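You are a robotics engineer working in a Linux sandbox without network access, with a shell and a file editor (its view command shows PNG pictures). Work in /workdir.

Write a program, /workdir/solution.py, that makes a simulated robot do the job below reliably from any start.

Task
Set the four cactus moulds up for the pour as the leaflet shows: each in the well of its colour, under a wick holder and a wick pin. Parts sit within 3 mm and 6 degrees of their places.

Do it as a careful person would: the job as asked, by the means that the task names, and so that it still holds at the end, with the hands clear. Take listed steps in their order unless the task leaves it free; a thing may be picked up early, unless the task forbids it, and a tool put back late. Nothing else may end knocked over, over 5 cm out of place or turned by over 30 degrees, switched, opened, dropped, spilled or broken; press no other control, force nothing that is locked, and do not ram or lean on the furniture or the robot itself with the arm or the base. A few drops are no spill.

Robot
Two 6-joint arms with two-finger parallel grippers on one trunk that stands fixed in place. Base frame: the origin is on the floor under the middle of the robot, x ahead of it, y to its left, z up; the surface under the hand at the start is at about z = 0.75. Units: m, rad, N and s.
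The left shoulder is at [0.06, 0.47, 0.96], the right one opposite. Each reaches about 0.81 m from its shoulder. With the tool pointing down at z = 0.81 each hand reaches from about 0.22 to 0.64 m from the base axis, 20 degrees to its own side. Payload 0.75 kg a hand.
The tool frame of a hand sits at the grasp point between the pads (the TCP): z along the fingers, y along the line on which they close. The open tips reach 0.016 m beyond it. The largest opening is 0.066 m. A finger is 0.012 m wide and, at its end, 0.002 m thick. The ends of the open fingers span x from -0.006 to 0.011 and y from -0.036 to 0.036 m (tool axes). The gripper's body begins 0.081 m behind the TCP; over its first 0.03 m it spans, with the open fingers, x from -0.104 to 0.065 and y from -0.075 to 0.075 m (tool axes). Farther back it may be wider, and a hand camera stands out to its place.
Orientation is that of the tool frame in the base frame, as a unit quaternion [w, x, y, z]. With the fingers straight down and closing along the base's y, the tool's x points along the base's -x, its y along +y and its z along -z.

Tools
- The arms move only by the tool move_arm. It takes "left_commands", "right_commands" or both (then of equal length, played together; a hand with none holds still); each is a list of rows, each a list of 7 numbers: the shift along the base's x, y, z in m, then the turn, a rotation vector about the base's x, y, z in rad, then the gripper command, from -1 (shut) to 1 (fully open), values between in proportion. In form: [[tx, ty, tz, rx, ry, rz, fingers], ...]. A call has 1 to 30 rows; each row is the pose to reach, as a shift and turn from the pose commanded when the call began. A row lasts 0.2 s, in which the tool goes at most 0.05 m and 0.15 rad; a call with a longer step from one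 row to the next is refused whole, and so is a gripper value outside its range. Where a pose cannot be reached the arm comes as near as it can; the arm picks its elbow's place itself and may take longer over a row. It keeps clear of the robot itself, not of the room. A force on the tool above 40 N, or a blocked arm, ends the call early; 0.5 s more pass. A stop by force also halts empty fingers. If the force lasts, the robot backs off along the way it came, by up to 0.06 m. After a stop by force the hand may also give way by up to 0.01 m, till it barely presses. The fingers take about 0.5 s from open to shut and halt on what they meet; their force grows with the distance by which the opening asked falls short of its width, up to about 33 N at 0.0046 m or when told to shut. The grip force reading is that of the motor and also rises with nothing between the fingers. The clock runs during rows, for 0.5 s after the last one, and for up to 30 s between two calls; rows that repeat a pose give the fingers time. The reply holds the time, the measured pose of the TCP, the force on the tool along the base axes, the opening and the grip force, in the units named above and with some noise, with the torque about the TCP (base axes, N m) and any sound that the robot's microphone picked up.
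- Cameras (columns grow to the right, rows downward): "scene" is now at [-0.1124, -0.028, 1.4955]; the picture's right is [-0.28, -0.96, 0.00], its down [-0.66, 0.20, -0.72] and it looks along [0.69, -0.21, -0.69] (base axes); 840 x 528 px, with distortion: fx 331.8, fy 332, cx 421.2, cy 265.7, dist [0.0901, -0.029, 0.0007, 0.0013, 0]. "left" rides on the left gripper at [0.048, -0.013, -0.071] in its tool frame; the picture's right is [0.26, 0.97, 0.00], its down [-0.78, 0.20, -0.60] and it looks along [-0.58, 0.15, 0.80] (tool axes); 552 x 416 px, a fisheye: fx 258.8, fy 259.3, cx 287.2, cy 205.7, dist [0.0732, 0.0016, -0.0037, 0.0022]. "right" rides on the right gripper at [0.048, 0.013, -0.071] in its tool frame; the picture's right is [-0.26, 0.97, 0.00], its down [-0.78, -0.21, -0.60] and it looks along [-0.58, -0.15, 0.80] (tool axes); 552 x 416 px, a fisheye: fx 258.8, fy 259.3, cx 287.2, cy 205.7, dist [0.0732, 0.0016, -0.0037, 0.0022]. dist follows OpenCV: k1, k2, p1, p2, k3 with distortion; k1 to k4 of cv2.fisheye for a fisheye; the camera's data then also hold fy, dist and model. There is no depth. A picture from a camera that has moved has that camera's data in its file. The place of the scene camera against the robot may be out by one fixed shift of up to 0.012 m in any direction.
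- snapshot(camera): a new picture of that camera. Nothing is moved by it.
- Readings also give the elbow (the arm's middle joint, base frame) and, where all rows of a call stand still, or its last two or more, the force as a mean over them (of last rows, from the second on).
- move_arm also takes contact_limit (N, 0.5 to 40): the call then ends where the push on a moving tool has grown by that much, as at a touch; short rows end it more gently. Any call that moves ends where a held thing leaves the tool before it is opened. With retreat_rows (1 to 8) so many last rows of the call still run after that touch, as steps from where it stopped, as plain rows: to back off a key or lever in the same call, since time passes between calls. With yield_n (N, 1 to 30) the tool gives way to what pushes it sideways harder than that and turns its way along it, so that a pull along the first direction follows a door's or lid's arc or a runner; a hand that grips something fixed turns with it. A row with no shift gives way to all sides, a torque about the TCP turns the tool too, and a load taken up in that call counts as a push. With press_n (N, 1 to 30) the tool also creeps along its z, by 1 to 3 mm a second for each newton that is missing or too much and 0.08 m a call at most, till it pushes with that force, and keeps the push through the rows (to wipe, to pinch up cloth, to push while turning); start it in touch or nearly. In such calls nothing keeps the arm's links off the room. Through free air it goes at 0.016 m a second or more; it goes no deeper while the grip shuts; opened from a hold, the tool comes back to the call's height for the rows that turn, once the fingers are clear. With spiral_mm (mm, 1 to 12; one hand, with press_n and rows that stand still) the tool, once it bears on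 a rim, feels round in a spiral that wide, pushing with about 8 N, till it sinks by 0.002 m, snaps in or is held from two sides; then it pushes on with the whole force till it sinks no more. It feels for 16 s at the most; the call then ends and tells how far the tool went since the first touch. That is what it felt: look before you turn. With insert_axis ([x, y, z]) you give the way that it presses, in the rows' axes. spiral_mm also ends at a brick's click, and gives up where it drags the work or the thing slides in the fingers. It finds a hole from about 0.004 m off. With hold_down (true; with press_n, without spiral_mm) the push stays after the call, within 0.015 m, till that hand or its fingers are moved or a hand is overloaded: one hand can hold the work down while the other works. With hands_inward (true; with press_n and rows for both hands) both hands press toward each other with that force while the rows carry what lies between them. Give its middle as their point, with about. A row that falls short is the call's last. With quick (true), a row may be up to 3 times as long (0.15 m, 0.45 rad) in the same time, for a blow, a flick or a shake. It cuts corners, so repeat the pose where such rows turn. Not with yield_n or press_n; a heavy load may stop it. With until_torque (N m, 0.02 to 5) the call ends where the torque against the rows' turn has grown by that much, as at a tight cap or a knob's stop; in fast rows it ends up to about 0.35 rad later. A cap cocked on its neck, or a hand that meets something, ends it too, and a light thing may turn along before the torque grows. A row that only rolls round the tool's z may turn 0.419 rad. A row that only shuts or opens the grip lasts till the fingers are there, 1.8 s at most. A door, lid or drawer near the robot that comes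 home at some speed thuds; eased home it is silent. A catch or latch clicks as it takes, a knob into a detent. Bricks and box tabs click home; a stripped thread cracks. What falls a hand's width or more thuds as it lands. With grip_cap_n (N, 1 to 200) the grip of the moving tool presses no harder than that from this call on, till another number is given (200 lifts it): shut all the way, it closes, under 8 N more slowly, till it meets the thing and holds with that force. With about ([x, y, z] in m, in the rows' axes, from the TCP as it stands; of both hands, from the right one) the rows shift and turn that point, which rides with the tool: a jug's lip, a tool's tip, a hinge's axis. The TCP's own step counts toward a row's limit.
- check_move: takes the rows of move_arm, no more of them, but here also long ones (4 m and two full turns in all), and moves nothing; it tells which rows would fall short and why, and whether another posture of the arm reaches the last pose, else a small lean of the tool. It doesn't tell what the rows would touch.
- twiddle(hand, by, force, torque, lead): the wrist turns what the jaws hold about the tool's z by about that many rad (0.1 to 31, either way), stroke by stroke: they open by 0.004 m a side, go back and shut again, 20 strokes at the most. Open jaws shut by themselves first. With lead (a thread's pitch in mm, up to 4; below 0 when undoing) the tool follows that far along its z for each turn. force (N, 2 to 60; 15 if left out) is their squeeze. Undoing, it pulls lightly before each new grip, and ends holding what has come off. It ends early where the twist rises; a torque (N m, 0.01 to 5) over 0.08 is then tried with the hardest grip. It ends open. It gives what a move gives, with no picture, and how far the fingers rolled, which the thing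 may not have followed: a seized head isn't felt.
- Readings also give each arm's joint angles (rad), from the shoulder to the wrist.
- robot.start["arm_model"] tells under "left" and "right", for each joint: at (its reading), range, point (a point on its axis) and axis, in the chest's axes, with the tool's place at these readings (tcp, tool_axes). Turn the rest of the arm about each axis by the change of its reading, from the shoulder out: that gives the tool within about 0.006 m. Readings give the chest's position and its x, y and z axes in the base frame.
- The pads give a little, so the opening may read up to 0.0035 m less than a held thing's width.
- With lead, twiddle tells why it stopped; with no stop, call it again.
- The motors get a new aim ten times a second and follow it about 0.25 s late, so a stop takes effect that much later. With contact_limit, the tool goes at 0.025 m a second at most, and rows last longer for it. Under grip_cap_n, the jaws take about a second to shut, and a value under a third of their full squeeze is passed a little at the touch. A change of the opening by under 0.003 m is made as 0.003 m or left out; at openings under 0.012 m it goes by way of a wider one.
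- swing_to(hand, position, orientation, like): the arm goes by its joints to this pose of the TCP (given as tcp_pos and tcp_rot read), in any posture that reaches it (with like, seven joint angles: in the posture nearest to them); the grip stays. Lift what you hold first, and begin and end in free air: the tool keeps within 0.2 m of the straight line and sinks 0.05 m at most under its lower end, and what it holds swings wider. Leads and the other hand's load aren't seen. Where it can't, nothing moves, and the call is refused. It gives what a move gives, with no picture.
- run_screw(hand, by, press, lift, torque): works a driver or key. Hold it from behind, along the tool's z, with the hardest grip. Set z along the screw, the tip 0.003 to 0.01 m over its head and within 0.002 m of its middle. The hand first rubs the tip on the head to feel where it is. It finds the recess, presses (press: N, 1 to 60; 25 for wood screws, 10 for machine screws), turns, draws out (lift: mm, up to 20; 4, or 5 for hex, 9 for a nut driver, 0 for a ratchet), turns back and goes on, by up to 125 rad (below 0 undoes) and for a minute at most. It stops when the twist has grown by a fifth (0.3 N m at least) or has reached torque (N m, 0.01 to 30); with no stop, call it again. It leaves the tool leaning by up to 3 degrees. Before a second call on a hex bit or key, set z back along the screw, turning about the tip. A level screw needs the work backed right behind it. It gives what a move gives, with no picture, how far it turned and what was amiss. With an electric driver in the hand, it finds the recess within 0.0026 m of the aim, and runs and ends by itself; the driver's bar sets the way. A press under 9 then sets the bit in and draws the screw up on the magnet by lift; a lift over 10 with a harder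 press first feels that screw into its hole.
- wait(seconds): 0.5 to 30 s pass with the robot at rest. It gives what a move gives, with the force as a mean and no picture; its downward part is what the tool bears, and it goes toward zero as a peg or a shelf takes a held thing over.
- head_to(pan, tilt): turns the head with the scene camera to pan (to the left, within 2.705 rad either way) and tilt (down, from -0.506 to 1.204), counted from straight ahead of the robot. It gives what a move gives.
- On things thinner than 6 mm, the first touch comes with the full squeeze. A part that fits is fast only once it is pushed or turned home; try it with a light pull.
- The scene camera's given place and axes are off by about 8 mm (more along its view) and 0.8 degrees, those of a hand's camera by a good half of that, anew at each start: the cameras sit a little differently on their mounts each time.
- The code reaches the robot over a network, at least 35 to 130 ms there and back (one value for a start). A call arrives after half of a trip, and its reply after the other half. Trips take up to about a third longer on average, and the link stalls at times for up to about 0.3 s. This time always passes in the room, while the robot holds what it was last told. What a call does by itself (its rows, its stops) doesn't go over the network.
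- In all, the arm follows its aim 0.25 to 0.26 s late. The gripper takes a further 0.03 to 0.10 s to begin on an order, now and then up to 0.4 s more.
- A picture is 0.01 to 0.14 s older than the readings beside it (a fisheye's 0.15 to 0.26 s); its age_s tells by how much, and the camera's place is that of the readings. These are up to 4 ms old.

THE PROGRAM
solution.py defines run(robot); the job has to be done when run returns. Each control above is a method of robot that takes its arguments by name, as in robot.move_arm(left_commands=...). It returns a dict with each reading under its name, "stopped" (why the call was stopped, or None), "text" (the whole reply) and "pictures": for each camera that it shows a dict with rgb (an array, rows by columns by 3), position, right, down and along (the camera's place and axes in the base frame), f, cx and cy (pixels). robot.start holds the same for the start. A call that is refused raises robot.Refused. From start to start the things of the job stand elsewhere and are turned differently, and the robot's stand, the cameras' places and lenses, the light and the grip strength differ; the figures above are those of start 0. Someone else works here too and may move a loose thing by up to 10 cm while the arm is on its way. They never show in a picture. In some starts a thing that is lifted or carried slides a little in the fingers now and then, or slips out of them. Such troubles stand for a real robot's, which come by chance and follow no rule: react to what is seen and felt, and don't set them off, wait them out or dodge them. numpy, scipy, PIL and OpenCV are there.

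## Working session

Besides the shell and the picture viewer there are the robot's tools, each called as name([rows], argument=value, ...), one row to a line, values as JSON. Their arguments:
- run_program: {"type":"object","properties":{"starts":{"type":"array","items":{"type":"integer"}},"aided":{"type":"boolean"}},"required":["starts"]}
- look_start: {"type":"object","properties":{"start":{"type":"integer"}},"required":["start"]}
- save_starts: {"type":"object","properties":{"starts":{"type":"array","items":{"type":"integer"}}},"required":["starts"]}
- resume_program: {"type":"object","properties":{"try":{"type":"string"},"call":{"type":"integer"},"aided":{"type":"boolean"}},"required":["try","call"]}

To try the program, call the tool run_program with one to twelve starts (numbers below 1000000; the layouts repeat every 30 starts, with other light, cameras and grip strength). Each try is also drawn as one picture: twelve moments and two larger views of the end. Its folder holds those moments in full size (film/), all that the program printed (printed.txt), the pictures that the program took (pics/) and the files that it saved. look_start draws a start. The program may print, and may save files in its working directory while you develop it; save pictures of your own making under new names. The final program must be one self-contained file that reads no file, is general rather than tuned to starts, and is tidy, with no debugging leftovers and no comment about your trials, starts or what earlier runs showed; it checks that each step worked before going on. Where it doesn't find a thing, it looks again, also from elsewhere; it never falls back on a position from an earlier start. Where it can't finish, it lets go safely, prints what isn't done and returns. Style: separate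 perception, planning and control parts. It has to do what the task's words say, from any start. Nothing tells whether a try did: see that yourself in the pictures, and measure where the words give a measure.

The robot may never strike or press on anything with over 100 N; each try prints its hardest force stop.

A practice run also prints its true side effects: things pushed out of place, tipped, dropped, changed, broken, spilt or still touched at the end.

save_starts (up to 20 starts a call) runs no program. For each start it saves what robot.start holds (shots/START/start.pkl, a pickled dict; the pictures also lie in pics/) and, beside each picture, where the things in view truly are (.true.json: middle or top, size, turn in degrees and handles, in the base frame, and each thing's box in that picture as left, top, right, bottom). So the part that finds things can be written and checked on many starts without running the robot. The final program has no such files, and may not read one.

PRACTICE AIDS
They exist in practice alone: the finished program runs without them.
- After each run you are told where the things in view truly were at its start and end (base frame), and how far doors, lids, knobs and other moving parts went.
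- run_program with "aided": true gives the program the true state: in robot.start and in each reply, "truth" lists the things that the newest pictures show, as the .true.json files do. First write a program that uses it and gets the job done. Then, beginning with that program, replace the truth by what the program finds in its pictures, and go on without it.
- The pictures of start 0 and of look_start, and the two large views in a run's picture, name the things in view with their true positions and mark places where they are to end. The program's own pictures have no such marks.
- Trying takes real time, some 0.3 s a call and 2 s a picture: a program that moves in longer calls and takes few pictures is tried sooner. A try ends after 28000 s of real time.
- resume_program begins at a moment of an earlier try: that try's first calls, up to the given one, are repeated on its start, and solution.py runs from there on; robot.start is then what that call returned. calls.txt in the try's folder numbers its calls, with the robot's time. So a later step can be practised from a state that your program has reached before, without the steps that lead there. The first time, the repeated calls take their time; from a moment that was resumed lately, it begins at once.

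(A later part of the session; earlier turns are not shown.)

```bash
cd /workdir; cat src/30_locating.py src/35_eyes.py
```

```text
class Relief:
    """The height of everything on and round the board, on a grid."""
    CELL, CORNER, SIZE = 2 * MM, np.array([-0.1, -0.95]), (520, 950)

    def __init__(self, pieces):
        grid = np.full(self.SIZE, TABLE, np.float32)
        for corners in sorted(pieces, key=lambda corners: corners[:, 2].max()):
            cells = np.round((corners[:, 1::-1] - self.CORNER[::-1]) / self.CELL * 16).astype(np.int32)
            cv2.fillConvexPoly(grid, cv2.convexHull(cells), float(corners[:, 2].max()), shift=4)
        self.grids = {0: grid}

    def height(self, points, margin=0.0):
        """The greatest height within margin of each point."""
        cells = round(margin / self.CELL)
        if cells not in self.grids:
            disc = cv2.getStructuringElement(cv2.MORPH_ELLIPSE, (2 * cells + 1,) * 2)
            self.grids[cells] = cv2.dilate(self.grids[0], disc)
        index = np.clip(((points[..., :2] - self.CORNER) / self.CELL + 0.5).astype(np.int32), 0, np.array(self.SIZE) - 1)
        return self.grids[cells][index[..., 0], index[..., 1]]

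    def depth(self, poses, points, margin):
        """How far each pose has to rise for these points, given in its frame, to come clear."""
        placed = np.float32(points) @ np.float32(poses[:, :3, :3]).transpose(0, 2, 1) + np.float32(poses[:, None, :3, 3])
        return (self.height(placed, margin) - placed[..., 2]).max(1)


def pieces_of(bodies):
    return [transform(body.at, piece) for body in bodies for piece in body.shape.pieces]


def flat_grid(frame, half, pitch):
    """Points on a rectangle in the xy plane of a frame."""
    x, y = np.meshgrid(*(np.arange(-h, h + 1e-9, pitch) for h in half))
    return transform(frame, np.stack([x.ravel(), y.ravel(), 0 * x.ravel()], 1))


def rests(shape):
    """The ways in which a shape can come to rest, upright first, each as a list of poses turned about z.

    Each pose has the shape's middle over the origin and its support at z = 0.
    """
    def poses(rotation, count=1, whole=2 * np.pi):
        T = pose(rotation, -rotation @ shape.middle * [1, 1, 0])
        T = shifted(T, -Z * transform(T, shape.points)[:, 2].min())
        return [spin(whole * k / count) @ T for k in range(count)]

    if isinstance(shape, Holder):
        return [poses(np.eye(3), 36, np.pi)]
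    lying = poses(turn(Y * np.pi / 2), 12 if isinstance(shape, Mould) else 24)
    return [poses(np.eye(3)), lying, poses(turn(Y * np.pi))]


def colour_miss(logs, shape):
    """How far these log colours are from the shape's own; brightness counts less than hue."""
    step = logs - log_colour(shape.colour)
    return np.linalg.norm(step - 0.6 * step.mean(-1, keepdims=True), axis=-1)


def outline_support(view, camera, shape, rest, places, tile):
    """How well (0 to 1) the picture shows the shape, in this rest, at each place."""
    back, plain = inverse(camera), np.eye(3) - 0.5 / 3
    expected = np.array([colour_step(shape.colour, ground) for ground in GROUNDS if ground != shape.colour]) @ plain
    support = np.zeros(len(places))
    tiles = np.unique(np.round(places / tile), axis=0, return_inverse=True)[1].ravel()
    for k in range(tiles.max() + 1):
        here = places[tiles == k]
        rim = outline(transform(rest, shape.points), camera[:3, 3] - here.mean(0), 24, 0)
        probes = rim.point + np.array([-1, 1])[:, None, None] * shape.probe * rim.outward
        pixels = view.project(transform(back, here[:, None, None] + probes))
        inner, outer = np.moveaxis(np.log(view.sample(pixels) + DARK_FLOOR), 1, 0)
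        miss = np.linalg.norm(((outer - inner) @ plain)[:, :, None] - expected, axis=3) / np.linalg.norm(expected, axis=1)
        alike = np.clip(2 - colour_miss(inner, shape) / 0.35, 0, 1)
        support[tiles == k] = np.mean(np.maximum(1 - miss.min(2), 0) * alike * view.shows(pixels).all(1), 1)
    return support


def has_colour(view, camera, body, blockers):
    """Whether the picture has a body's colour just inside its outline, where that shows."""
    shape, eye = body.shape, camera[:3, 3]
    rim = outline(transform(body.at, shape.points), eye, 24, 0)
    points = rim.point - shape.probe * rim.outward
    pixels = view.project(transform(inverse(camera), points))
    pixels = pixels[view.shows(pixels) & ~hidden(points, eye, carried(blockers, camera))]
    miss = colour_miss(np.log(view.sample(pixels) + DARK_FLOOR), shape)
    return len(miss) > 3 and np.median(miss) < (0.45 if isinstance(shape, Pin) else 0.75)


def likeliest(view, camera, shape, places, share):
    """The indices of that share of these places whose pixels have most nearly the shape's colour."""
    pixels = view.project(transform(inverse(camera), places))
    miss = colour_miss(np.log(view.sample(pixels) + DARK_FLOOR), shape)
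    shown = np.flatnonzero(view.shows(pixels))
    return shown[np.argsort(miss[shown])[:max(1, int(share * len(shown)))]]


def best_apart(scored, count, apart):
    """The best of some (score, pose, middle), no two with their middles close together."""
    kept = []
    for entry in sorted(scored, key=lambda entry: -entry[0]):
        if all(np.linalg.norm(entry[2] - other[2]) > apart for other in kept):
            kept.append(entry)
        if len(kept) == count:
            break
    return kept


def rough_places(view, camera, shape, way, places, relief):
    """The few poses, of one way of resting, at which the picture looks most like the shape."""
    scored = []
    for rest in way:
        feet = transform(rest, shape.points)
        here = places.copy()
        here[:, 2] = relief.height(places[:, None] + feet[feet[:, 2] < 1.5 * MM]).max(1)
        here = here[here[:, 2] + rest[2, 3] > TABLE - 1 * MM]
        if len(here):
            support = outline_support(view, camera, shape, rest, here, 0.4 * abs(camera[2, 3] - TABLE))
            scored += [(support[k], shifted(rest, here[k]), here[k]) for k in np.argsort(-support)[:40] if support[k] > 0.25]
    return [rough for _, rough, _ in best_apart(scored, 6, 15 * MM)]


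def level_doubt(at, turns, shifts):
    """A covariance of the pose at, from standard deviations along the base's axes."""
    return reframed(spread(turns, shifts), pose(at[:3, :3].T))


Seat = namedtuple("Seat", "kind colour")
SEATS = ([Seat(Mould, colour) for colour in COLOURS]
         + [Seat(kind, colour) for kind in (Holder, Pin) for colour in COLOURS[::-1]])      # in the leaflet's order


def below(seat):
    """The seats at the same well that have to be filled first."""
    return [other for other in SEATS[:SEATS.index(seat)] if other.colour == seat.colour]


def misfit(shape, at, goal):
    """How far a part at this pose is from the goal pose: sideways at its worst hole or tip, upward, and in tilt."""
    points = np.array([[x, 0, 0] for x, _ in getattr(shape, "HOLES", [(0, 0)])], float)
    offsets = min((transform(at, points * sign) - transform(goal, points) for sign in (1, -1)), key=np.linalg.norm)
    return np.linalg.norm(offsets[:, :2], axis=1).max(), offsets[:, 2].mean(), angle_between(at[:3, 2], goal[:3, 2])


class Scene:
    """Where the board, the stand and the twelve parts are believed to be.

    A held part has no pose.  A lost one keeps the pose at which it was last seen, if any.
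    """
    FLAT = spread([1e-3, 1e-3, 1], [8, 8, 1e-3])        # the doubt of something that stands flat, before it is fitted

    def __init__(self):
        self.board, self.stand = Body(Board(), None), Body(Stand(), None)
        self.parts = [Body(Mould(colour), None) for colour in COLOURS] + [Body(kind(), None) for kind in (Holder, Pin) for _ in COLOURS]
        self.lost = list(self.parts)
        self.seated, self.on_stand = {}, {}             # the part in each filled seat, and its pose on the stand
        self.refuted = []                               # where a close look has shown that a part is not
        self.strayed = set()                            # parts that were lost and haven't been examined since

    def placed(self, but=None, ghosts=False):
        return [body for body in [self.board, self.stand] + self.parts
                if body.at is not None and body is not but and (ghosts or body not in self.lost)]

    def suited(self, seat):
        """The parts that could fill this seat and are in no other."""
        return [part for part in self.parts if isinstance(part.shape, seat.kind) and part not in self.seated.values()
                and (seat.kind is not Mould or part.shape.colour == seat.colour)]

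    def seat_pose(self, seat):
        well = self.stand.at @ pose(None, Y * Stand.WELL_Y[seat.colour])
        if seat.kind is Mould:
            return shifted(well, Z * Stand.WELL_FLOOR)
        if seat.kind is Holder:
            return shifted(well, Z * Stand.POST_TOP)
        holder = self.seated.get(Seat(Holder, seat.colour))
        hole = shifted(well, Z * Stand.POST_TOP) if holder is None else holder.at
        return pose(well[:3, :3], hole[:3, 3] + Z * (Holder.HEIGHT - Pin.SHAFT))

    def accept(self, part):
        """Counts a part as seated if it sits in a free seat of its own; tells whether it does."""
        for seat in SEATS:
            if seat not in self.seated and part in self.suited(seat):
                sideways, upward, tilt = misfit(part.shape, part.at, self.seat_pose(seat))
                if sideways < 2.5 * MM and abs(upward) < 2.2 * MM and tilt < 4.5 * DEG:
                    self.seated[seat], self.on_stand[seat] = part, inverse(self.stand.at) @ part.at
        return part in self.seated.values()

    def follow_stand(self):
        """Seated parts go where the stand goes."""
        for seat, part in self.seated.items():
            part.at = self.stand.at @ self.on_stand[seat]
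            part.doubt = reframed(self.stand.doubt, inverse(self.on_stand[seat])) + spread(0.3, 0.3)

    def jostle(self):
        """Allows for a touch that may have shifted the stand."""
        self.stand.doubt = self.stand.doubt + spread([0, 0, 0.4], [1.2, 1.2, 0])
        self.follow_stand()

    def unseat(self, part):
        self.seated = {seat: other for seat, other in self.seated.items() if other is not part}

    def lose(self, part):
        self.unseat(part)
        self.strayed.add(part)
        if part not in self.lost:
            self.lost.append(part)

    def find_stand(self, view, camera, doubt):
        """Finds the stand and the board under it in a picture from the head; gives that camera's pose, or None."""
        shape, height = self.stand.shape, TABLE + Board.THICKNESS
        places = flat_grid(pose(None, (0.45, 0, height)), (0.25, 0.5), 14 * MM)
        places = places[likeliest(view, camera, shape, places + Z * shape.TOP, 0.25)]
        scored = []
        for angle in np.arange(-90, 90, 5) * DEG:
            support = outline_support(view, camera, shape, spin(angle), places, 1.0)
            scored += [(support[k], shifted(spin(angle), places[k]), places[k]) for k in np.argsort(-support)[:5]]
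        for _, rough, _ in best_apart(scored, 6, 30 * MM):
            fits = [locate_body(view, camera, Body(shape, rough @ spin(angle), spread([1, 1, 3], [14, 14, 8])))
                    for angle in (0, np.pi)]
            at = max(fits, key=lambda result: result.matched).at
            for board in [None] if self.board.at is None else [self.board, None]:
                result = self.fit_kit(view, camera, doubt, at, board)
                if board is None and np.linalg.norm((result.camera - camera)[:3, 3]) > 10 * MM:
                    result = self.fit_kit(view, camera, doubt, camera @ inverse(result.camera) @ result.bodies[0].at, None)
                if (min(share_matched([one]) for one in result.bodies[:2]) > 0.45
                        and np.linalg.norm((result.camera - camera)[:3, 3]) < 35 * MM):
                    self.put_kit(result.bodies[0].at, result.bodies[1].at)
                    return result.camera
        return None

    def fit_kit(self, view, camera, doubt, stand, board):
        """Fits the camera, a level stand near this pose, and this board or else one that lies duly under that stand."""
        at = shifted(spin(heading(stand[:3, 0])), [*stand[:2, 3], TABLE + Board.THICKNESS])
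        board = board or Body(self.board.shape, at @ pose(None, np.negative(Board.STAND)), self.FLAT)
        seated = [Body(part.shape, at @ self.on_stand[seat], self.FLAT) for seat, part in self.seated.items()]
        return locate_camera(view, camera, doubt, [Body(self.stand.shape, at, self.FLAT), board] + seated)

    def put_kit(self, stand, board):
        """Gives the stand and the board these poses; the parts go along with them."""
        for part in self.parts:
            if part.at is not None:
                part.at = board @ inverse(self.board.at) @ part.at
        self.board.at, self.stand.at, self.stand.doubt = board, stand, spread([1e-3, 1e-3, 0.3], [1, 1, 1e-3])
        self.follow_stand()

    def find(self, part, view, camera, blockers=(), avoid=()):
        """Searches one picture for a lost part, but not at the points to avoid, and gives it its pose if it is there."""
        shape, eye, known = part.shape, camera[:3, 3], self.placed()
        relief = Relief(pieces_of(known))
        places = flat_grid(self.board.at @ pose(None, -X * 0.04), np.array(Board.HALF) + [0.07, 0.14], shape.probe)
        places[:, 2] = relief.height(places, 6 * MM)
        middles = places + Z * shape.WIDTH / 2
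        twins = [body for body in known if type(body.shape) is type(shape)]
        free = ~hidden(middles, eye, known + carried(blockers, camera)) & ~hidden(2 * middles - eye, eye, twins)
        places = places[free][likeliest(view, camera, shape, middles[free], 0.12)]
        others = carried(known, inverse(camera)) + list(blockers)
        seats = [Body(shape, self.seat_pose(seat), spread([5, 5, 4], [2, 2, 4])) for seat in SEATS
                 if isinstance(shape, seat.kind) and seat.kind is not Pin and seat not in self.seated]
        best, best_merit = None, 0
        for fallen, way in enumerate(rests(shape)):
            guesses = [Body(shape, rough, level_doubt(rough, [3, 3, 8], [4, 4, 1]))
                       for rough in rough_places(view, camera, shape, way, places, relief)]
            for guess in guesses + seats * (not fallen):
                result = locate_body(view, camera, guess, others)
                merit, middle = (result.score + 0.3 * result.matched) * (0.7 if fallen else 1), transform(result.at, shape.middle)
                if (result.matched >= max(0.55 * result.sought, 16) and merit > best_merit
                        and not hidden(2 * middle[None] - eye, eye, twins)[0]
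                        and all(np.linalg.norm(middle - point) > 15 * MM for point in avoid)
                        and has_colour(view, camera, Body(shape, result.at), others)):
                    best, best_merit = result, merit
            if best is not None and share_matched([best]) > 0.7:
                break
        if best is not None:
            part.at, part.doubt = best.at, best.doubt + level_doubt(best.at, [0.1, 0.1, 1], [2, 2, 0.1])
            self.lost.remove(part)
            self.settle(part, view, camera, blockers)

    def settle(self, part, view, camera, blockers=()):
        """Where a part seems to stand level on what lies under it, and the picture allows it, takes it that it does."""
        shape, known = part.shape, self.placed(part)
        level = shifted(spin(heading(part.at[:3, 0])), part.at[:3, 3])
        feet = transform(level, shape.points[shape.points[:, 2] < shape.points[:, 2].min() + 1e-6])
        level = shifted(level, Z * (Relief(pieces_of(known)).height(feet).max() - feet[0, 2]))
        if abs((level - part.at)[2, 3]) < 5 * MM and angle_between(part.at[:3, 2], Z) < 8 * DEG:
            others = carried(known, inverse(camera)) + list(blockers)
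            free = fit(view, camera, None, [part], others, None, (1.5,)).bodies[0]
            held = fit(view, camera, None, [Body(shape, level, spread([0.1, 0.1, 3], [3, 3, 0.1]))], others).bodies[0]
            if held.matched > 0.85 * free.matched:
                part.at, part.doubt = held.at, held.doubt + spread([0, 0, 1], [2, 2, 0])


class Calibration:
    """Takes an arm's readings to the true poses of its tool and camera.

    A Kalman filter learns from every picture an offset of each joint, a shift of the whole arm,
    and a small slack of the tool that holds only near the present posture.
    """
    OFFSETS, SHIFT, SLACK = np.array([20, 25, 30, 55, 40, 55]) * 1e-3, np.array([15, 15, 6]) * MM, spread(0.25, 0.9)

    def __init__(self, kinematics, mount):
        self.kinematics, self.mount = kinematics, mount
        self.state = np.zeros(15)
        self.doubt = block_diag(np.diag(self.OFFSETS ** 2), np.diag(self.SHIFT ** 2), self.SLACK)

    def model(self, joints):
        """The tool's true pose, and how it changes with the state."""
        T, jacobian = self.kinematics.forward(joints + self.state[:6])
        slope = np.hstack([jacobian, np.vstack([np.zeros((3, 3)), T[:3, :3].T]), np.eye(6)])
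        return nudged(shifted(T, self.state[6:9]), self.state[9:]), slope

    def tool(self, joints):
        return self.model(joints)[0]

    def tool_doubt(self, joints):
        slope = self.model(joints)[1]
        return slope @ self.doubt @ slope.T

    def camera(self, joints):
        return self.tool(joints) @ self.mount, reframed(self.tool_doubt(joints), inverse(self.mount))

    def nominal(self, tools):
        return pose(None, -self.state[6:9]) @ tools @ inverse(nudged(np.eye(4), self.state[9:]))

    def postures(self, tools):
        joints, stretch = self.kinematics.postures(self.nominal(tools))
        return joints - self.state[:6], stretch

    def joints(self, tool, near):
        """The readings at which the tool truly has this pose, or None."""
        joints = self.kinematics.solve(self.nominal(tool), near + self.state[:6])
        return None if joints is None else joints - self.state[:6]

    def moved(self, change):
        keep = np.r_[np.ones(9), np.full(6, np.exp(-np.linalg.norm(change) / 0.5))]
        self.state *= keep
        self.doubt *= np.outer(keep, keep)
        self.loosen((1 - keep[-1] ** 2) * self.SLACK + spread(0.03, 0.12))

    def loosen(self, doubt):
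        self.doubt[9:, 9:] += doubt

    def learn(self, joints, camera, doubt):
        """Takes in the camera's pose and covariance after a fit that had this filter as its prior."""
        for _ in range(3):
            tool, slope = self.model(joints)
            gain = self.doubt @ slope.T @ np.linalg.inv(slope @ self.doubt @ slope.T)
            self.state += gain @ change_between(tool, camera @ inverse(self.mount))
        self.doubt -= gain @ (slope @ self.doubt @ slope.T - reframed(doubt, self.mount)) @ gain.T
        self.loosen(spread(0.05, 0.15))


# a picture, the camera's pose, what rides before that camera, the share of each body's edges that matched,
# and the bodies that should show plainly but don't
Sight = namedtuple("Sight", "view camera riders shares absent")


class Eyes:
    """Takes pictures, and keeps the scene, the arms' calibrations and the held part's pose true to them."""

    def __init__(self, robot, scene):
        self.robot, self.scene = robot, scene
        self.head = None            # the head camera's true pose, once it has found the stand

    def picture(self, camera):
        return View(self.robot.snapshot(camera=camera)["pictures"][camera])

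    def survey(self):
        """A look from the head, which finds the stand and as many lost parts as it can.  Tells whether the stand shows."""
        scene, view = self.scene, self.picture("scene")
        if self.head is None:
            self.head = camera = scene.find_stand(view, view.read, HEAD_DOUBT)
        else:
            kit = fit(view, self.head, STILL_DOUBT, scene.placed())
            moved = min(share_matched([one]) for one in kit.bodies[:2]) < 0.45
            camera = scene.find_stand(view, self.head, STILL_DOUBT) if moved else kit.camera
        if camera is None:
            return False
        bodies = scene.placed()
        for body, one in zip(bodies[2:], fit(view, camera, None, bodies).bodies[2:]):
            if one.sought >= 20 and one.matched < 0.3 * one.sought and body not in scene.seated.values():
                scene.lose(body)
        for part in list(scene.lost):
            scene.find(part, view, camera, avoid=scene.refuted)
        return True

    def find_mount(self, arm, view):
        """Finds how the camera sits on the hand, from where the fingers show.  Tells whether it could."""
        result = locate_camera(view, arm.calibration.mount, spread(0.35, 4), [Body(Fingers(arm.width), np.eye(4))])
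        if share_matched(result.bodies) < 0.6:
            return False
        arm.calibration.mount = result.camera
        return True

    def look(self, arm, view=None):
        """A look with a hand's camera; None if the picture doesn't show where that camera is."""
        view = view or self.picture(arm.side)
        calibration, bodies = arm.calibration, self.scene.placed()
        fingers = Body(Fingers(arm.width), inverse(calibration.mount))
        riders = [fingers] + carried([arm.load] if arm.load else [], fingers.at)
        camera, doubt = calibration.camera(arm.joints)
        result = fit(view, camera, doubt, bodies, riders)
        if share_matched(result.bodies) < 0.68 and sum(one.sought for one in result.bodies) > 30:
            extra = spread(0.7, 3)
            wide = locate_camera(view, camera, doubt + extra, bodies, riders)
            if (share_matched(wide.bodies) > share_matched(result.bodies) + 0.05
                    and share_matched(wide.bodies[:2]) > share_matched(result.bodies[:2]) - 0.15):
                calibration.loosen(reframed(extra, calibration.mount))
                result = fit(view, camera, doubt + extra, bodies, riders, {"camera": wide.camera}, (2.5, 1.5, 1.5))
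        if (share_matched(result.bodies) < 0.45 and share_matched(result.bodies[:2]) < 0.7
                and sum(one.sought for one in result.bodies) > 30):
            return None
        calibration.learn(arm.joints, result.camera, result.doubt)
        shares, absent = {}, []
        for body, one in zip(bodies, result.bodies):
            if one.sought >= 12:
                shares[body] = one.matched / one.sought
                if body.doubt is not None and shares[body] > 0.5:
                    body.at, body.doubt = one.at, one.doubt + level_doubt(one.at, [0.01, 0.01, 0.2], [0.3, 0.3, 0.01])
                elif one.sought >= (30 if isinstance(body.shape, Pin) else 60) and shares[body] < 0.2:
                    absent.append(body)
        self.scene.follow_stand()
        if arm.load:
            shares[arm.load] = self.follow_load(arm, view, result.camera, fingers)
        return Sight(view, result.camera, riders, shares, absent)

    def search(self, sight):
        for part in list(self.scene.lost):
            self.scene.find(part, sight.view, sight.camera, sight.riders)

    def follow_load(self, arm, view, camera, fingers):
        """Measures how the held part sits between the fingers, and gives the share of its edges that matched.

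        It counts as having slid only where that fits the picture clearly better.
        """
        load, mount = arm.load, arm.calibration.mount
        shape, seen = load.shape, load.bias @ load.at
        blockers = [fingers] + carried(self.scene.placed(), inverse(camera))
        pinch = inverse(load.at) @ pose(None, Fingers.TIP - Z * 5 * MM)
        steady = load.doubt + reframed(spread([0.1, 0.3, 0.1], [0.15, 0.05, 0.15]), pinch)
        result = fit(view, mount, None, [Body(shape, seen, steady)], blockers, None, (3, 2, 1.5, 1.5)).bodies[0]
        loose = steady + reframed(spread([0.1, 10, 0.1], [4, 0.05, 4]), pinch)
        if isinstance(shape, Mould):
            loose += spread([1, 1, 6], [0.5, 0.5, 0])
        elif isinstance(shape, Holder):
            loose += spread([4, 0, 0.3], [0, 0.3, 0])
        slid = locate_body(view, mount, Body(shape, seen, loose), blockers)
        if isinstance(shape, Pin) and slid.score > result.score + 2:
            slid = locate_swung(view, mount, Body(shape, slid.at), pose(inverse(slid.at)[:3, :3], shape.middle), blockers)
        if slid.score > result.score + 2 + 0.04 * result.sought:
            result = slid
        if share_matched([result]) > 0.45:
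            load.at, load.doubt = inverse(load.bias) @ result.at, result.doubt
        return share_matched([result])

    def gauge_load(self, arm, resting):
        """Learns the bias of the last look at a held part that still has the height and tilt of this resting pose.

        One picture tells a part's distance and tilt less exactly than its support does.
        """
        load, tool = arm.load, arm.tool
        seen, eye = tool @ load.at, transform(tool, arm.calibration.mount[:3, 3])
        ray = transform(seen, load.shape.middle) - eye
        middle = eye + ray * (transform(resting, load.shape.middle) - eye)[2] / ray[2]
        R = turn(np.cross(seen[:3, 2], resting[:3, 2])) @ seen[:3, :3]
        if np.linalg.norm(middle - eye - ray) < 4 * MM and angle_between(seen[:3, 2], resting[:3, 2]) < 3 * DEG:
            at = inverse(tool) @ pose(R, middle - R @ load.shape.middle)
            load.at, load.bias = at, load.at @ inverse(at)
```

```bash
cd /workdir; sed -n 235,320p src/10_shapes.py; sed -n 1,20p src/20_fitting.py
```

```text
        return join([body, self.star]) if unit(eye - Z * self.HEIGHT)[2] > 0.3 else body


class Holder:
    """A flat stick along x with round ends, chamfered edges and three countersunk holes."""
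    LENGTH, WIDTH, HEIGHT, CHAMFER, SYMMETRY = 111.8 * MM, 13.8 * MM, 5 * MM, 0.8 * MM, 2
    HOLES = ((-41 * MM, 3.47 * MM), (0.0, 2.95 * MM), (41 * MM, 3.47 * MM))
    colour, probe, middle = "holder", 4 * MM, Z * 2.5 * MM

    def __init__(self):
        self.solids = [solid(box_corners((0, 0), 52 * MM, 6.3 * MM, 0.7 * MM, self.HEIGHT - 0.3 * MM))]
        disc = lathe(((self.WIDTH / 2, 0), (self.WIDTH / 2, self.HEIGHT)), 12)
        self.points = np.vstack([disc + X * x for x in np.linspace(-0.5, 0.5, 15) * (self.LENGTH - self.WIDTH)])
        self.pieces = [self.points]
        top, straight, rim = self.HEIGHT, (self.LENGTH - self.WIDTH) / 2, []
        for side in (-1, 1):
            y, first = side * self.WIDTH / 2, -side * np.pi / 2
            rim.append(line((-straight, y, top), (straight, y, top), 18, side * Y, 0, 0.5))
            rim.append(circle((side * straight, 0, top), self.WIDTH / 2, 8, 0, 0.7, first, first + np.pi))
        self.rim = join(rim)
        self.holes = join([circle((x, 0, top), radius, 16, colour_step("hole", "holder"), 1.3) for x, radius in self.HOLES])

    def edges(self, eye):
        """The rim is the outline, except where a side shows: there it lies somewhere on the way down to that darker side."""
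        rim, chamfer = self.rim, self.CHAMFER
        facing = np.sum(unit(eye - rim.point) * rim.outward, 1)[:, None]
        cases = [facing > 0.25, facing > 0, facing > -0.7]
        inward = np.select(cases, [chamfer / 2, chamfer / 4, 0], chamfer)
        down = np.select(cases, [chamfer / 2, self.HEIGHT / 2, chamfer], 0)
        rim = rim._replace(point=rim.point - inward * rim.outward - down * Z, weight=rim.weight * (1 - 0.4 * cases[1][:, 0]),
                           step=cases[0] * np.array([-0.5, -0.5, -0.4]))
        return join([rim, self.holes])


class Pin:
    """A pointed steel shaft under a black head.  Its origin is the tip."""
    WIDTH, HEIGHT, SHAFT, SYMMETRY = 14 * MM, 60 * MM, 44 * MM, 24
    HEAD = ((5 * MM, SHAFT), (7 * MM, 46 * MM), (7 * MM, 58 * MM), (5.05 * MM, HEIGHT))
    RADIUS, POINT = 1.25 * MM, 4 * MM
    colour, probe, middle = "black", 4 * MM, Z * 52 * MM

    def __init__(self):
        self.points = lathe(self.HEAD, 24)
        self.solids = [solid(lathe(((6.4 * MM, 45.5 * MM), (6.4 * MM, 58.5 * MM)), 12))]
        self.pieces = [self.points, lathe([(self.RADIUS, z) for z in np.linspace(0, self.SHAFT, 8)], 4)]
        self.cone = lathe(((0.55 * MM, 0), (self.RADIUS, self.POINT), (self.RADIUS, 2 * self.POINT)), 12)

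    def edges(self, eye):
        point, low, high = outline(self.cone, eye, 16, 0, 1.2), 1.2 * self.POINT, self.SHAFT - 8 * MM
        count = int(angle_between(eye - Z * low, eye - Z * high) / 0.008) + 2       # the longer it looks, the more it counts
        return join([outline(self.points, eye, 28, colour_step("black", "white side")),
                     rod_sides((0, 0), self.RADIUS, low, high, count, eye, 0, 0.7),
                     select(point, point.point[:, 2] < 0.9 * self.POINT)])


class Fingers:
    """The two fingers at some opening, in the tool frame."""
    TIP, TIP_HALF_WIDTH, WIDEST = np.array([2.5, 0, 16]) * MM, 5.5 * MM, 66 * MM
    WEDGE = np.array([[-1.2, 0, 16], [7, 0, 16], [-1.2, 2, 16], [8.4, 2, 16], [-29, 7.7, -60], [27, 8.2, -60],
                      [-25, 35, -60], [23.5, 35, -60]]) * MM
    KNUCKLE = np.array([[x, y, z] for x, z in ((18, -27), (28, -38), (31, -50), (28, -65), (0, -65))
                        for y in (0.11 * (16 - z), 35)]) * MM

    def __init__(self, width):
        self.width = width
        self.solids = [solid(self.placed(part, side)) for side in (-1, 1) for part in (self.WEDGE, self.KNUCKLE)]

    def placed(self, points, side):
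        return (points + Y * self.width / 2) * [1, side, 1]

    def edges(self, eye):
        lines = (((9.06, 3.42, 12.72), (14.09, 14.55, -12.7), 12, (1, 1, 0)),
                 ((4.6, 0, 16), (0.2, 0, 16.05), 5, (0, 0, 1)),
                 ((-2.7, 0.32, 12), (-20.8, 5.37, -37.3), 14, (-1, -1, 0)))
        return join([line(*self.placed(np.array([a, b]) * MM, side), count, np.array(outward) * [1, side, 1],
                          colour_step("black", "board")) for side in (-1, 1) for a, b, count, outward in lines])

    def skin(self):
        """Points all over both fingers."""
        points = np.vstack([filled(self.WEDGE, (12, 3, 4)), self.KNUCKLE])
        return np.vstack([self.placed(points, side) for side in (-1, 1)])

# ========================================================================== perception

TABLE = 0.75
HEAD_DOUBT, STILL_DOUBT = spread(0.8, 10), spread(0.1, 1)       # of the head camera, before and after its first fit


class View:
    """One picture, with the lens that took it and the pose that the robot read for it."""

    def __init__(self, picture):
        self.rgb = np.asarray(picture["rgb"])
        self.image = cv2.GaussianBlur(self.rgb.astype(np.float32), (0, 0), 0.7)
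        self.size = np.array(self.rgb.shape[1::-1])
        self.focal = np.array([picture["f"], picture.get("fy", picture["f"])])
        self.centre = np.array([picture["cx"], picture["cy"]])
        self.lens = np.r_[np.array(picture.get("dist", ()), float), np.zeros(5)]
        self.fisheye = picture.get("model") == "fisheye"
        self.plain = 0.55 / MM if self.fisheye else 0       # pixels per metre from which on an edge has to show
        axes = np.array([picture["right"], picture["down"], picture["along"]]).T
```

```bash
cd /workdir; cat src/40_kinematics.py src/45_planning.py src/50_control.py
```

```text
# ============================================================================ planning

class Kinematics:
    """One arm's chain of six joints, from the robot's own model of it."""
    USED = [0, 1, 3, 4, 5, 6]           # the third of the seven joint readings is a dummy

    def __init__(self, model, chest):
        self.home, self.limits = np.array(model["at"])[self.USED], np.array(model["range"])[self.USED]
        self.points = transform(chest, np.array(model["point"])[self.USED])
        self.axes = unit(np.array(model["axis"])[self.USED]) @ chest[:3, :3].T
        self.tool = chest @ pose(Rotation.from_matrix(np.array(model["tool_axes"]).T).as_matrix(), model["tcp"])
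        self.shoulder, elbow, wrist = self.points[[1, 2, 4]]
        self.upper, self.fore = np.linalg.norm(elbow - self.shoulder), np.linalg.norm(wrist - elbow)
        self.wrist = transform(inverse(self.tool), wrist)
        forearm = unit(wrist - elbow)
        self.signs = np.sign([self.axes[0] @ Z, 1, 1, self.axes[3] @ forearm, 1, self.axes[5] @ self.tool[:3, 2]])
        self.zero = self.home - self.signs * self.angles(self.tool[None])[0][0]

    def forward(self, joints):
        """The tool's pose, and how it changes with each joint."""
        T, points, axes = np.eye(4), np.empty((6, 3)), np.empty((6, 3))
        for k in range(6):
            points[k], axes[k] = T[:3, :3] @ self.points[k] + T[:3, 3], T[:3, :3] @ self.axes[k]
            R = turn(self.axes[k] * (joints[k] - self.home[k]))
            T = T @ pose(R, self.points[k] - R @ self.points[k])
        T = T @ self.tool
        return T, np.vstack([(axes @ T[:3, :3]).T, (np.cross(axes, T[:3, 3] - points) @ T[:3, :3]).T])

    def solve(self, target, near):
        """The joints near these that give the target pose, or None."""
        joints = np.array(near, float)
        for _ in range(40):
            T, jacobian = self.forward(joints)
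            error = change_between(T, target)
            if np.abs(error).max() < 2e-6:
                return joints
            step = np.linalg.solve(jacobian.T @ jacobian + 1e-7 * np.eye(6), jacobian.T @ error)
            joints += step * min(1, 0.3 / np.abs(step).max())
        return None

    def angles(self, tools):
        """The angles of an ideal arm, elbow up, for many tool poses, and the distance from shoulder to wrist."""
        way = tools[:, :3, :3] @ self.wrist + tools[:, :3, 3] - self.shoulder
        reach = np.linalg.norm(way, axis=1)
        cosine = (reach ** 2 - self.upper ** 2 - self.fore ** 2) / (2 * self.upper * self.fore)
        bend = np.arccos(np.clip(cosine, -1, 1))
        waist = np.arctan2(way[:, 1], way[:, 0])
        pitch = -np.arcsin(way[:, 2] / reach) - np.arctan2(self.fore * np.sin(bend), self.upper + self.fore * np.cos(bend))
        forearm = Rotation.from_euler("ZY", np.stack([waist, pitch + bend], 1)).as_matrix()
        hand = forearm.transpose(0, 2, 1) @ tools[:, :3, :3] @ np.array([Z, Y, -X]).T
        wrist = [np.arctan2(hand[:, 1, 0], -hand[:, 2, 0]), np.arccos(np.clip(hand[:, 0, 0], -1, 1)),
                 np.arctan2(hand[:, 0, 1], hand[:, 0, 2])]
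        return np.stack([waist, pitch, bend] + wrist, 1), reach

    def postures(self, tools):
        """Rough joints for many tool poses, and the share of the arm's length that each needs."""
        angles, reach = self.angles(tools)
        return self.zero + self.signs * angles, reach / (self.upper + self.fore)

    def levers(self, joints):
        """How far the upper arm, the forearm and the hand each stand out sideways, as a share of their length."""
        _, pitch, bend, roll, nod, _ = (joints - self.zero) * self.signs
        return np.array([np.cos(pitch), np.cos(pitch + bend),
                         np.cos(pitch + bend) * np.cos(nod) - np.sin(pitch + bend) * np.sin(nod) * np.cos(roll)])


DOWN = np.diag([-1.0, 1.0, -1.0])
HAND = np.vstack([filled(box_corners((-19.5 * MM, 0), 84.5 * MM, 75 * MM, -81 * MM, -81 * MM), (15, 13, 1)),
                  filled(box_corners((-19.5 * MM, 0), 84.5 * MM, 75 * MM, -171 * MM, -81 * MM), (2, 13, 7)),
                  filled(box_corners((48 * MM, 0), 12 * MM, 25 * MM, -85 * MM, -68 * MM), (2, 5, 2))])
TRUNK = [box_corners((0, 0), 0.19, 0.62, TABLE, 0.835)] + [box_corners((0.06, y), 0.11, 0.11, TABLE, 1.0) for y in (-0.47, 0.47)]
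CLUTTER = [box_corners((0.42, 0), 0.275, 0.9, 0, 0.1), box_corners((0.55, 0), 0.2, 0.9, 0, 0.5)]    # behind the board

# pinch: height of the grasp on the part; along: how far from its middle the grasp may be; sinks: how far the fingertips
# may pass it; grip: force in newtons; entry: height over its seat at which it first meets it; gap: height over its seat
# at which it is let go; play: how well it has to be lined up, before it enters and just after; detour: cost of
# putting it down for another grasp
Handling = namedtuple("Handling", "pinch along sinks grip entry gap play detour")
HANDLING = {Mould: Handling(30 * MM, (0,), (9 * MM,), 12, 14.4 * MM, 0.7 * MM, (1.2 * MM, 1.2 * MM), 1.5),
            Holder: Handling(2.5 * MM, (0, 12 * MM), (5.3 * MM, 2.2 * MM), 20, 11 * MM, 2 * MM, (0.9 * MM, 3 * MM), 3),
            Pin: Handling(52 * MM, (0,), (5.5 * MM,), 15, 44 * MM, 2 * MM, (1.2 * MM, 3 * MM), 3)}
APPROACH_ROOM, RELEASE_ROOM = 15 * MM, 7 * MM       # how much wider than the part the fingers open
CARRY_HEIGHT = TABLE + 0.1                          # of a part's foot, at the most
TURN_COST = 1.5                                     # of putting a part down turned about its axis


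def room(scene, but=None):
    """The relief of all that a hand has to keep clear of."""
    return Relief(pieces_of(scene.placed(but, ghosts=True)) + TRUNK + [transform(scene.board.at, piece) for piece in CLUTTER])


def lift_needed(relief, tools, width, margin=0.0, load=None):
    """How far each tool pose has to rise for the hand, and what it holds, to be clear by margin."""
    depths = [relief.depth(tools, Fingers(width).skin(), 2 * MM + margin), relief.depth(tools, HAND, 8 * MM + margin) + 5 * MM]
    if load:
        depths.append(relief.depth(tools, np.vstack(pieces_of([load])), 2 * MM + margin))
    return np.max(depths, 0) + margin


def strain(arm, tools, relief, width, rise):
    """How awkward each tool pose is for this arm; infinite where it is not clear, or out of reach even when risen."""
    joints, stretch = arm.calibration.postures(tools)
    risen = arm.calibration.postures(pose(None, Z * rise) @ tools)[1]
    limits = arm.calibration.kinematics.limits
    possible = np.all((joints > limits[:, 0] + 0.15) & (joints < limits[:, 1] - 0.15), 1) & (np.maximum(stretch, risen) < 0.982)
    possible &= (joints[:, 2] < 2.7) & (np.abs(joints[:, 3]) < 1.7) & (joints[:, 4] > 0.3) & (tools[:, 2, 2] < -0.5)
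    if possible.any():
        possible[possible] = lift_needed(relief, tools[possible], width) < 0.5 * MM
    lean = np.arctan2(-tools[:, 2, 0], -tools[:, 2, 2])
    cost = ((lean - 8 * DEG) / (25 * DEG)) ** 2 + (joints[:, 3] / 1.2) ** 2 + (joints[:, 5] / 4) ** 2
    cost += (np.maximum(stretch - 0.88, 0) / 0.08) ** 2 + (np.maximum(0.7 - joints[:, 4], 0) / 0.4) ** 2
    return np.where(possible, cost, np.inf)


def upright(at):
    return at[2, 2] > np.cos(25 * DEG)


def turns(shape, at):
    """Turns about its own axis that a part at this pose may as well be thought to have."""
    if abs(at[2, 2]) > 0.7 or isinstance(shape, Holder):
        return np.array([spin(2 * np.pi * k / shape.SYMMETRY) for k in range(shape.SYMMETRY)])
    level = np.arctan2(at[2, 1], at[2, 0])
    return np.array([spin(level), spin(level + np.pi)])


def holds(shape, fallen):
    """Tool poses in the part's frame, and a cost for each.  The tool leans about the line on which it closes."""
    handling, poses, costs = HANDLING[type(shape)], [], []
    leans = np.arange(-180, 180, 7.5) if fallen else np.array([0, 8, 16, 22, 27, 31, 35, 40])
    for lean, along, sink in product(leans * DEG, handling.along, handling.sinks):
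        R, depth = turn(-Y * lean) @ DOWN, sink
        if isinstance(shape, Holder):
            depth = (sink - Fingers.TIP_HALF_WIDTH * abs(np.sin(lean))) / np.cos(lean)
        elif isinstance(shape, Pin):
            depth = sink - 2.5 * MM * abs(np.sin(2 * lean))
        if depth > -1 * MM and (abs(lean) < 41 * DEG or not isinstance(shape, Holder)):
            poses.append(pose(R, Z * handling.pinch - X * along - R @ (Fingers.TIP - Z * depth)))
            costs.append(0.7 * handling.sinks.index(sink) + 0.7 * handling.along.index(along))
    return np.array(poses), np.array(costs)


def free_places(scene, shape, relief, ways):
    """Poses on the board, well clear of other things, at which a part can be put down for a while."""
    spots = flat_grid(scene.board.at, np.array(Board.HALF) - 50 * MM, 32 * MM)
    places = np.array([shifted(rest, spot) for way in ways for rest in way[::max(1, len(way) // 8)] for spot in spots])
    points = np.vstack(shape.pieces)
    clear = relief.depth(places, points, 22 * MM) < 1 * MM
    inside = np.abs(transform(inverse(scene.board.at), points @ places[:, :3, :3].transpose(0, 2, 1) + places[:, None, :3, 3]))
    return places[clear & np.all(inside[..., :2] < np.array(Board.HALF) - 15 * MM, (1, 2))]


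# grasp: the tool's pose in the part's frame; stop: where to put the part down for another grasp, or None
Leg = namedtuple("Leg", "arm grasp stop")


def plan_leg(scene, arms, part, goal):
    """The first leg of the easiest way to bring a part to the goal pose, or None."""
    shape, relief, fallen = part.shape, room(scene, part), not upright(part.at)
    handling, (grasps, grasp_costs) = HANDLING[type(shape)], holds(shape, fallen)
    wide, narrow = min(shape.WIDTH + APPROACH_ROOM, Fingers.WIDEST), shape.WIDTH + RELEASE_ROOM

    def rated(at, width):
        """The strain of each arm, turn and hold for a part at this pose."""
        options = turns(shape, at)
        tools = (at @ options[:, None] @ grasps).reshape(-1, 4, 4)
        costs = [strain(arm, tools, relief, width, CARRY_HEIGHT - at[2, 3]) for arm in arms]
        return np.reshape(costs, (len(arms), len(options), -1)) + grasp_costs

    first = rated(part.at, wide)
    stops, setting = [None], [rated(shifted(goal, Z * handling.gap), narrow)]
    taking, detours = [np.full_like(setting[0], np.inf)], [0]
    if (first.min(1) + setting[0].min(1)).min() > 3 + handling.detour:
        ways = rests(shape)[isinstance(shape, Pin):2 if fallen else 1]
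        for stop in free_places(scene, shape, relief, ways) if ways else []:
            stops.append(stop)
            taking.append(rated(stop, wide))
            setting.append(rated(shifted(stop, Z * 4 * MM), wide) if isinstance(shape, Holder) else taking[-1])
            detours.append(handling.detour + sum(np.linalg.norm(stop[:3, 3] - end[:3, 3]) for end in (part.at, goal)))
    take, put = (np.array([costs.min(1) for costs in table]) for table in (taking, setting))
    between = np.array([(costs + put).min((1, 2)) for costs in take]) + detours
    onward = np.r_[0, between[1:, 0]]
    onward = np.minimum(onward, (between + onward).min(1))
    total = (first.min(1) + put).min((1, 2)) + detours + onward
    if not np.isfinite(total.min()):
        return None
    last = setting[total.argmin()]
    turned = last.min(1, keepdims=True) + TURN_COST
    costs = first + (np.minimum(last, turned) if last.shape == first.shape else turned)
    arm, option, hold = np.unravel_index(costs.argmin(), costs.shape)
    return Leg(arms[arm], turns(shape, part.at)[option] @ grasps[hold], stops[total.argmin()])


def plan_placing(scene, arm, places, entry):
    """The place, the turn of the held part there and the gap to let it go at that suit the hold the arm has; or None."""
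    shape, relief = arm.load.shape, room(scene)
    highest = min(entry - 3.5 * MM, 10 * MM) if entry else 14 * MM
    options = [(at, option, gap) for at in places for option in turns(shape, at)
               for gap in np.arange(HANDLING[type(shape)].gap, highest, 1.5 * MM)]
    if not options:
        return None
    tools = np.array([shifted(at @ option, Z * (gap + 0.5 * MM)) for at, option, gap in options]) @ inverse(arm.load.at)
    costs = strain(arm, tools, relief, shape.WIDTH + RELEASE_ROOM, CARRY_HEIGHT - places[0][2, 3])
    costs += [TURN_COST * (option[0, 0] < 0.999) + gap / MM for _, option, gap in options]
    return options[costs.argmin()] if np.isfinite(costs).any() else None


def plan_view(scene, arm, point, distance):
    """A tool pose from which the hand's camera sees this point well, and its strain."""
    aim = arm.calibration.mount[:3, 3] + distance * unit(np.array([-0.25, 0, 1]))
    rotations = [turn(Z * angle * DEG) @ turn(-Y * lean * DEG) @ DOWN for angle in range(-90, 91, 15) for lean in range(0, 50, 8)]
    tools = np.array([pose(R, point - R @ aim) for R in rotations])
    costs = strain(arm, pose(None, -Z * 0.04) @ tools, room(scene), Fingers.WIDEST, 0.09)
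    return tools[costs.argmin()], costs.min()


def within_reach(arm, tool):
    """This tool pose, drawn level towards the shoulder as far as the arm needs."""
    kinematics = arm.calibration.kinematics
    inward = unit((kinematics.shoulder - transform(tool, kinematics.wrist)) * [1, 1, 0])
    tools = np.array([shifted(tool, inward * way) for way in np.arange(0, 0.1, 2 * MM)])
    return tools[np.argmax(arm.calibration.postures(tools)[1] < 0.985)]


def clearance(scene, arm, joints):
    """The margin to keep on the way to this posture; wider while the arm is little known or something is lost."""
    return 14 * MM + 1.5 * np.sqrt(np.linalg.eigvalsh(arm.calibration.tool_doubt(joints)[3:, 3:])[-1]) + 30 * MM * bool(scene.lost)


def plan_rise(scene, arm, least):
    """The pose straight above the tool at which it is clear of everything, and at least so much higher."""
    lift = lift_needed(room(scene), arm.tool[None], arm.width, clearance(scene, arm, arm.joints), arm.load)[0]
    return within_reach(arm, shifted(arm.tool, Z * max(lift, least)))


def plan_route(scene, arm, goal):
    """Three runs of tool poses to the goal: straight up, across over everything, and straight down."""
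    calibration, start = arm.calibration, arm.tool
    end = calibration.postures(goal[None])[0][0]
    shares = np.linspace(0, 1, 41)
    tools = np.array([pose(calibration.tool(arm.joints + share * (end - arm.joints))[:3, :3],
                           start[:3, 3] + share * (goal - start)[:3, 3]) for share in shares])
    lift = lift_needed(room(scene), tools, arm.width, clearance(scene, arm, end), arm.load)
    height = np.max(tools[:, 2, 3] + lift, where=lift > 0, initial=0)
    tools[:, 2, 3] = np.linspace(max(start[2, 3], height), max(goal[2, 3], height), len(tools))
    tools = [within_reach(arm, tool) for tool in tools]
    return tools[:1], tools, [within_reach(arm, goal)]


# ============================================================================= control

class Mishap(Exception):
    """A step didn't go as it should."""


class Load(Body):
    """A held part, at its pose in the tool frame.  bias takes that pose to the one at which it fits a picture best."""

    def __init__(self, part, at, width):
        shape = part.shape.squeezed(at[1, :3], width + 1 * MM) if isinstance(part.shape, Mould) else part.shape
        super().__init__(shape, at, spread(0.7, 0.7) if isinstance(shape, Pin) else spread([1.5, 1.5, 4], 1.5))
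        self.part, self.origin, self.bias, self.tries = part, part.at, np.eye(4), 0


class Softness:
    """How far an arm's joints come to rest from their commands.

    Each joint sags under the arm's weight and stops short by its friction, against the way it last went.
    A Kalman filter corrects both from where each free move ends.
    """
    SAG = np.array([[0, 0, 0], [21, 9, 1], [0, 7, 2], [0, 0, 0], [0, 0, 6], [0, 0, 0]]) * 1e-3     # per lever
    FRICTION, FRICTION_PER_SAG = np.array([2.7, 4, 4, 3, 3, 3.5]) * 1e-3, 0.45
    DOUBT = np.array([1, 4, 3, 2, 2, 1, 0.7, 2, 2, 1, 1.5, 1.5]) * 1e-3
    SCATTER = spread(0.2, 0.6)

    def __init__(self, kinematics):
        self.kinematics = kinematics
        self.way = np.zeros(6)
        self.correction, self.doubt = np.zeros(12), np.diag(self.DOUBT ** 2)

    def moved(self, change):
        self.way += (np.sign(change) - self.way) * (1 - np.exp(-np.abs(change) / 3e-3))
        self.doubt += np.diag(self.DOUBT ** 2) * np.linalg.norm(change[:3]) * np.repeat([0.5, 0.2], 6)

    def command(self, joints):
        """The command that brings the arm to rest at these joints."""
        sag = self.SAG @ self.kinematics.levers(joints)
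        friction = self.FRICTION + self.FRICTION_PER_SAG * np.abs(sag) + self.correction[6:]
        return joints - sag - self.correction[:6] + friction * self.way

    def learn(self, asked, reached):
        slope = np.hstack([np.eye(6), -np.diag(self.way)])
        to_joints = np.linalg.pinv(self.kinematics.forward(reached)[1], 1e-3)
        noise = to_joints @ self.SCATTER @ to_joints.T + np.diag((0.7e-3 + self.FRICTION * (1 - self.way ** 2)) ** 2)
        self.doubt += np.diag(self.DOUBT ** 2) * 0.01
        gain = self.doubt @ slope.T @ np.linalg.inv(slope @ self.doubt @ slope.T + noise)
        self.correction += gain @ np.clip(reached - asked, -0.03, 0.03)
        self.doubt -= gain @ slope @ self.doubt


class Arm:
    """Drives one soft arm so that its tool truly comes to the pose asked."""
    ROW = {False: (25 * MM, 0.08), True: (4 * MM, 0.03)}    # the longest row of a brisk and of a gentle move

    def __init__(self, robot, side):
        self.robot, self.side = robot, side
        start = robot.start
        self.kinematics = Kinematics(start["arm_model"][side], pose(np.array(start["chest axes"]).T, start["chest position"]))
        self.aim = self.read_pose(start)
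        self.calibration = Calibration(self.kinematics, inverse(self.aim) @ View(start["pictures"][side]).read)
        self.softness = Softness(self.kinematics)
        self.joints, self.fingers, self.load = self.kinematics.home, 1.0, None
        self.take(start)

    @property
    def tool(self):
        return self.calibration.tool(self.joints)

    @property
    def dropped(self):
        return self.load is not None and self.width < 4 * MM

    def read_pose(self, reply):
        w, x, y, z = reply[self.side + "_tcp_rot"]
        return pose(Rotation.from_quat([x, y, z, w]).as_matrix(), reply[self.side + "_tcp_pos"])

    def take(self, reply):
        rough = np.array(reply[self.side + "_joint angles"])[Kinematics.USED]
        joints = self.kinematics.solve(self.read_pose(reply), rough)
        joints = rough if joints is None else joints
        self.calibration.moved(joints - self.joints)
        self.joints, self.width = joints, reply[self.side + "_gripper_width"]

    def send(self, aims, **options):
        """Plays commanded poses, a row each."""
        for first in range(0, len(aims), 30):
            some = aims[first:first + 30]
            rows = [[*(T - self.aim)[:3, 3], *turn_vector(T[:3, :3] @ self.aim[:3, :3].T), self.fingers] for T in some]
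            reply = self.robot.move_arm(**{self.side + "_commands": np.array(rows).tolist()}, **options)
            self.take(reply)
            self.aim = some[-1]
            if reply["stopped"]:
                self.aim = self.read_pose(reply)
                raise Mishap(f"the {self.side} arm stopped: {reply['stopped']}")
            if self.dropped:
                raise Mishap(f"the {self.side} hand has lost its part")

    def follow(self, tools, gently=False, free=True):
        """Takes the tool through these true poses.  free: it is not expected to touch anything."""
        tools = [self.tool] + list(tools)
        changes = np.array([change_between(A, B) for A, B in zip(tools, tools[1:])])
        step, angle = self.ROW[gently]
        lengths = np.maximum(np.linalg.norm(changes[:, 3:], axis=1) / step, np.linalg.norm(changes[:, :3], axis=1) / angle) + 1e-6
        ends = np.cumsum(lengths)
        count = int(1.25 * ends[-1]) + 2
        joints, aims = self.joints, []
        for share in np.arange(1, count + 1) / count:
            done = ends[-1] * (share - 0.6 * np.sin(2 * np.pi * share) / (2 * np.pi))
            k = min(np.searchsorted(ends, done), len(ends) - 1)
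            before, joints = joints, self.calibration.joints(nudged(tools[k], changes[k] * (1 + (done - ends[k]) / lengths[k])), joints)
            if joints is None:
                raise Mishap(f"a pose is out of the {self.side} arm's reach")
            self.softness.moved(joints - before)
            aims.append(self.kinematics.forward(self.softness.command(joints))[0])
        self.send(self.evened(aims) + aims[-1:] * 2, **({"contact_limit": 30} if gently else {}))
        if free:
            self.softness.learn(joints, self.joints)

    def evened(self, aims):
        """These commanded poses, with more put in where a step would be too long for a row."""
        rows = []
        for A, B in zip([self.aim] + aims, aims):
            change = change_between(A, B)
            count = int(max(np.linalg.norm(change[3:]) / 0.045, np.linalg.norm(change[:3]) / 0.135)) + 1
            rows += [nudged(A, change * (k + 1) / count) for k in range(count)]
        return rows

    def move(self, tool, gently=False, free=True):
        self.follow([tool], gently, free)

    def open(self, width):
        self.fingers = float(np.clip(2 * width / Fingers.WIDEST - 1, -1, 1))
        self.send([self.aim] * 3)

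    def shut(self, force):
        self.fingers = -1.0
        self.send([self.aim] * 6, grip_cap_n=force)

    def swing(self, aim):
        """Swings through free air to a pose as the robot reads it; this also makes the commanded pose known."""
        x, y, z, w = Rotation.from_matrix(aim[:3, :3]).as_quat()
        like = np.insert(self.kinematics.postures(aim[None])[0][0], 2, 0)
        reply = self.robot.swing_to(hand=self.side, position=aim[:3, 3].tolist(), orientation=[w, x, y, z], like=like.tolist())
        self.take(reply)
        self.aim = self.read_pose(reply) if reply["stopped"] else aim
```

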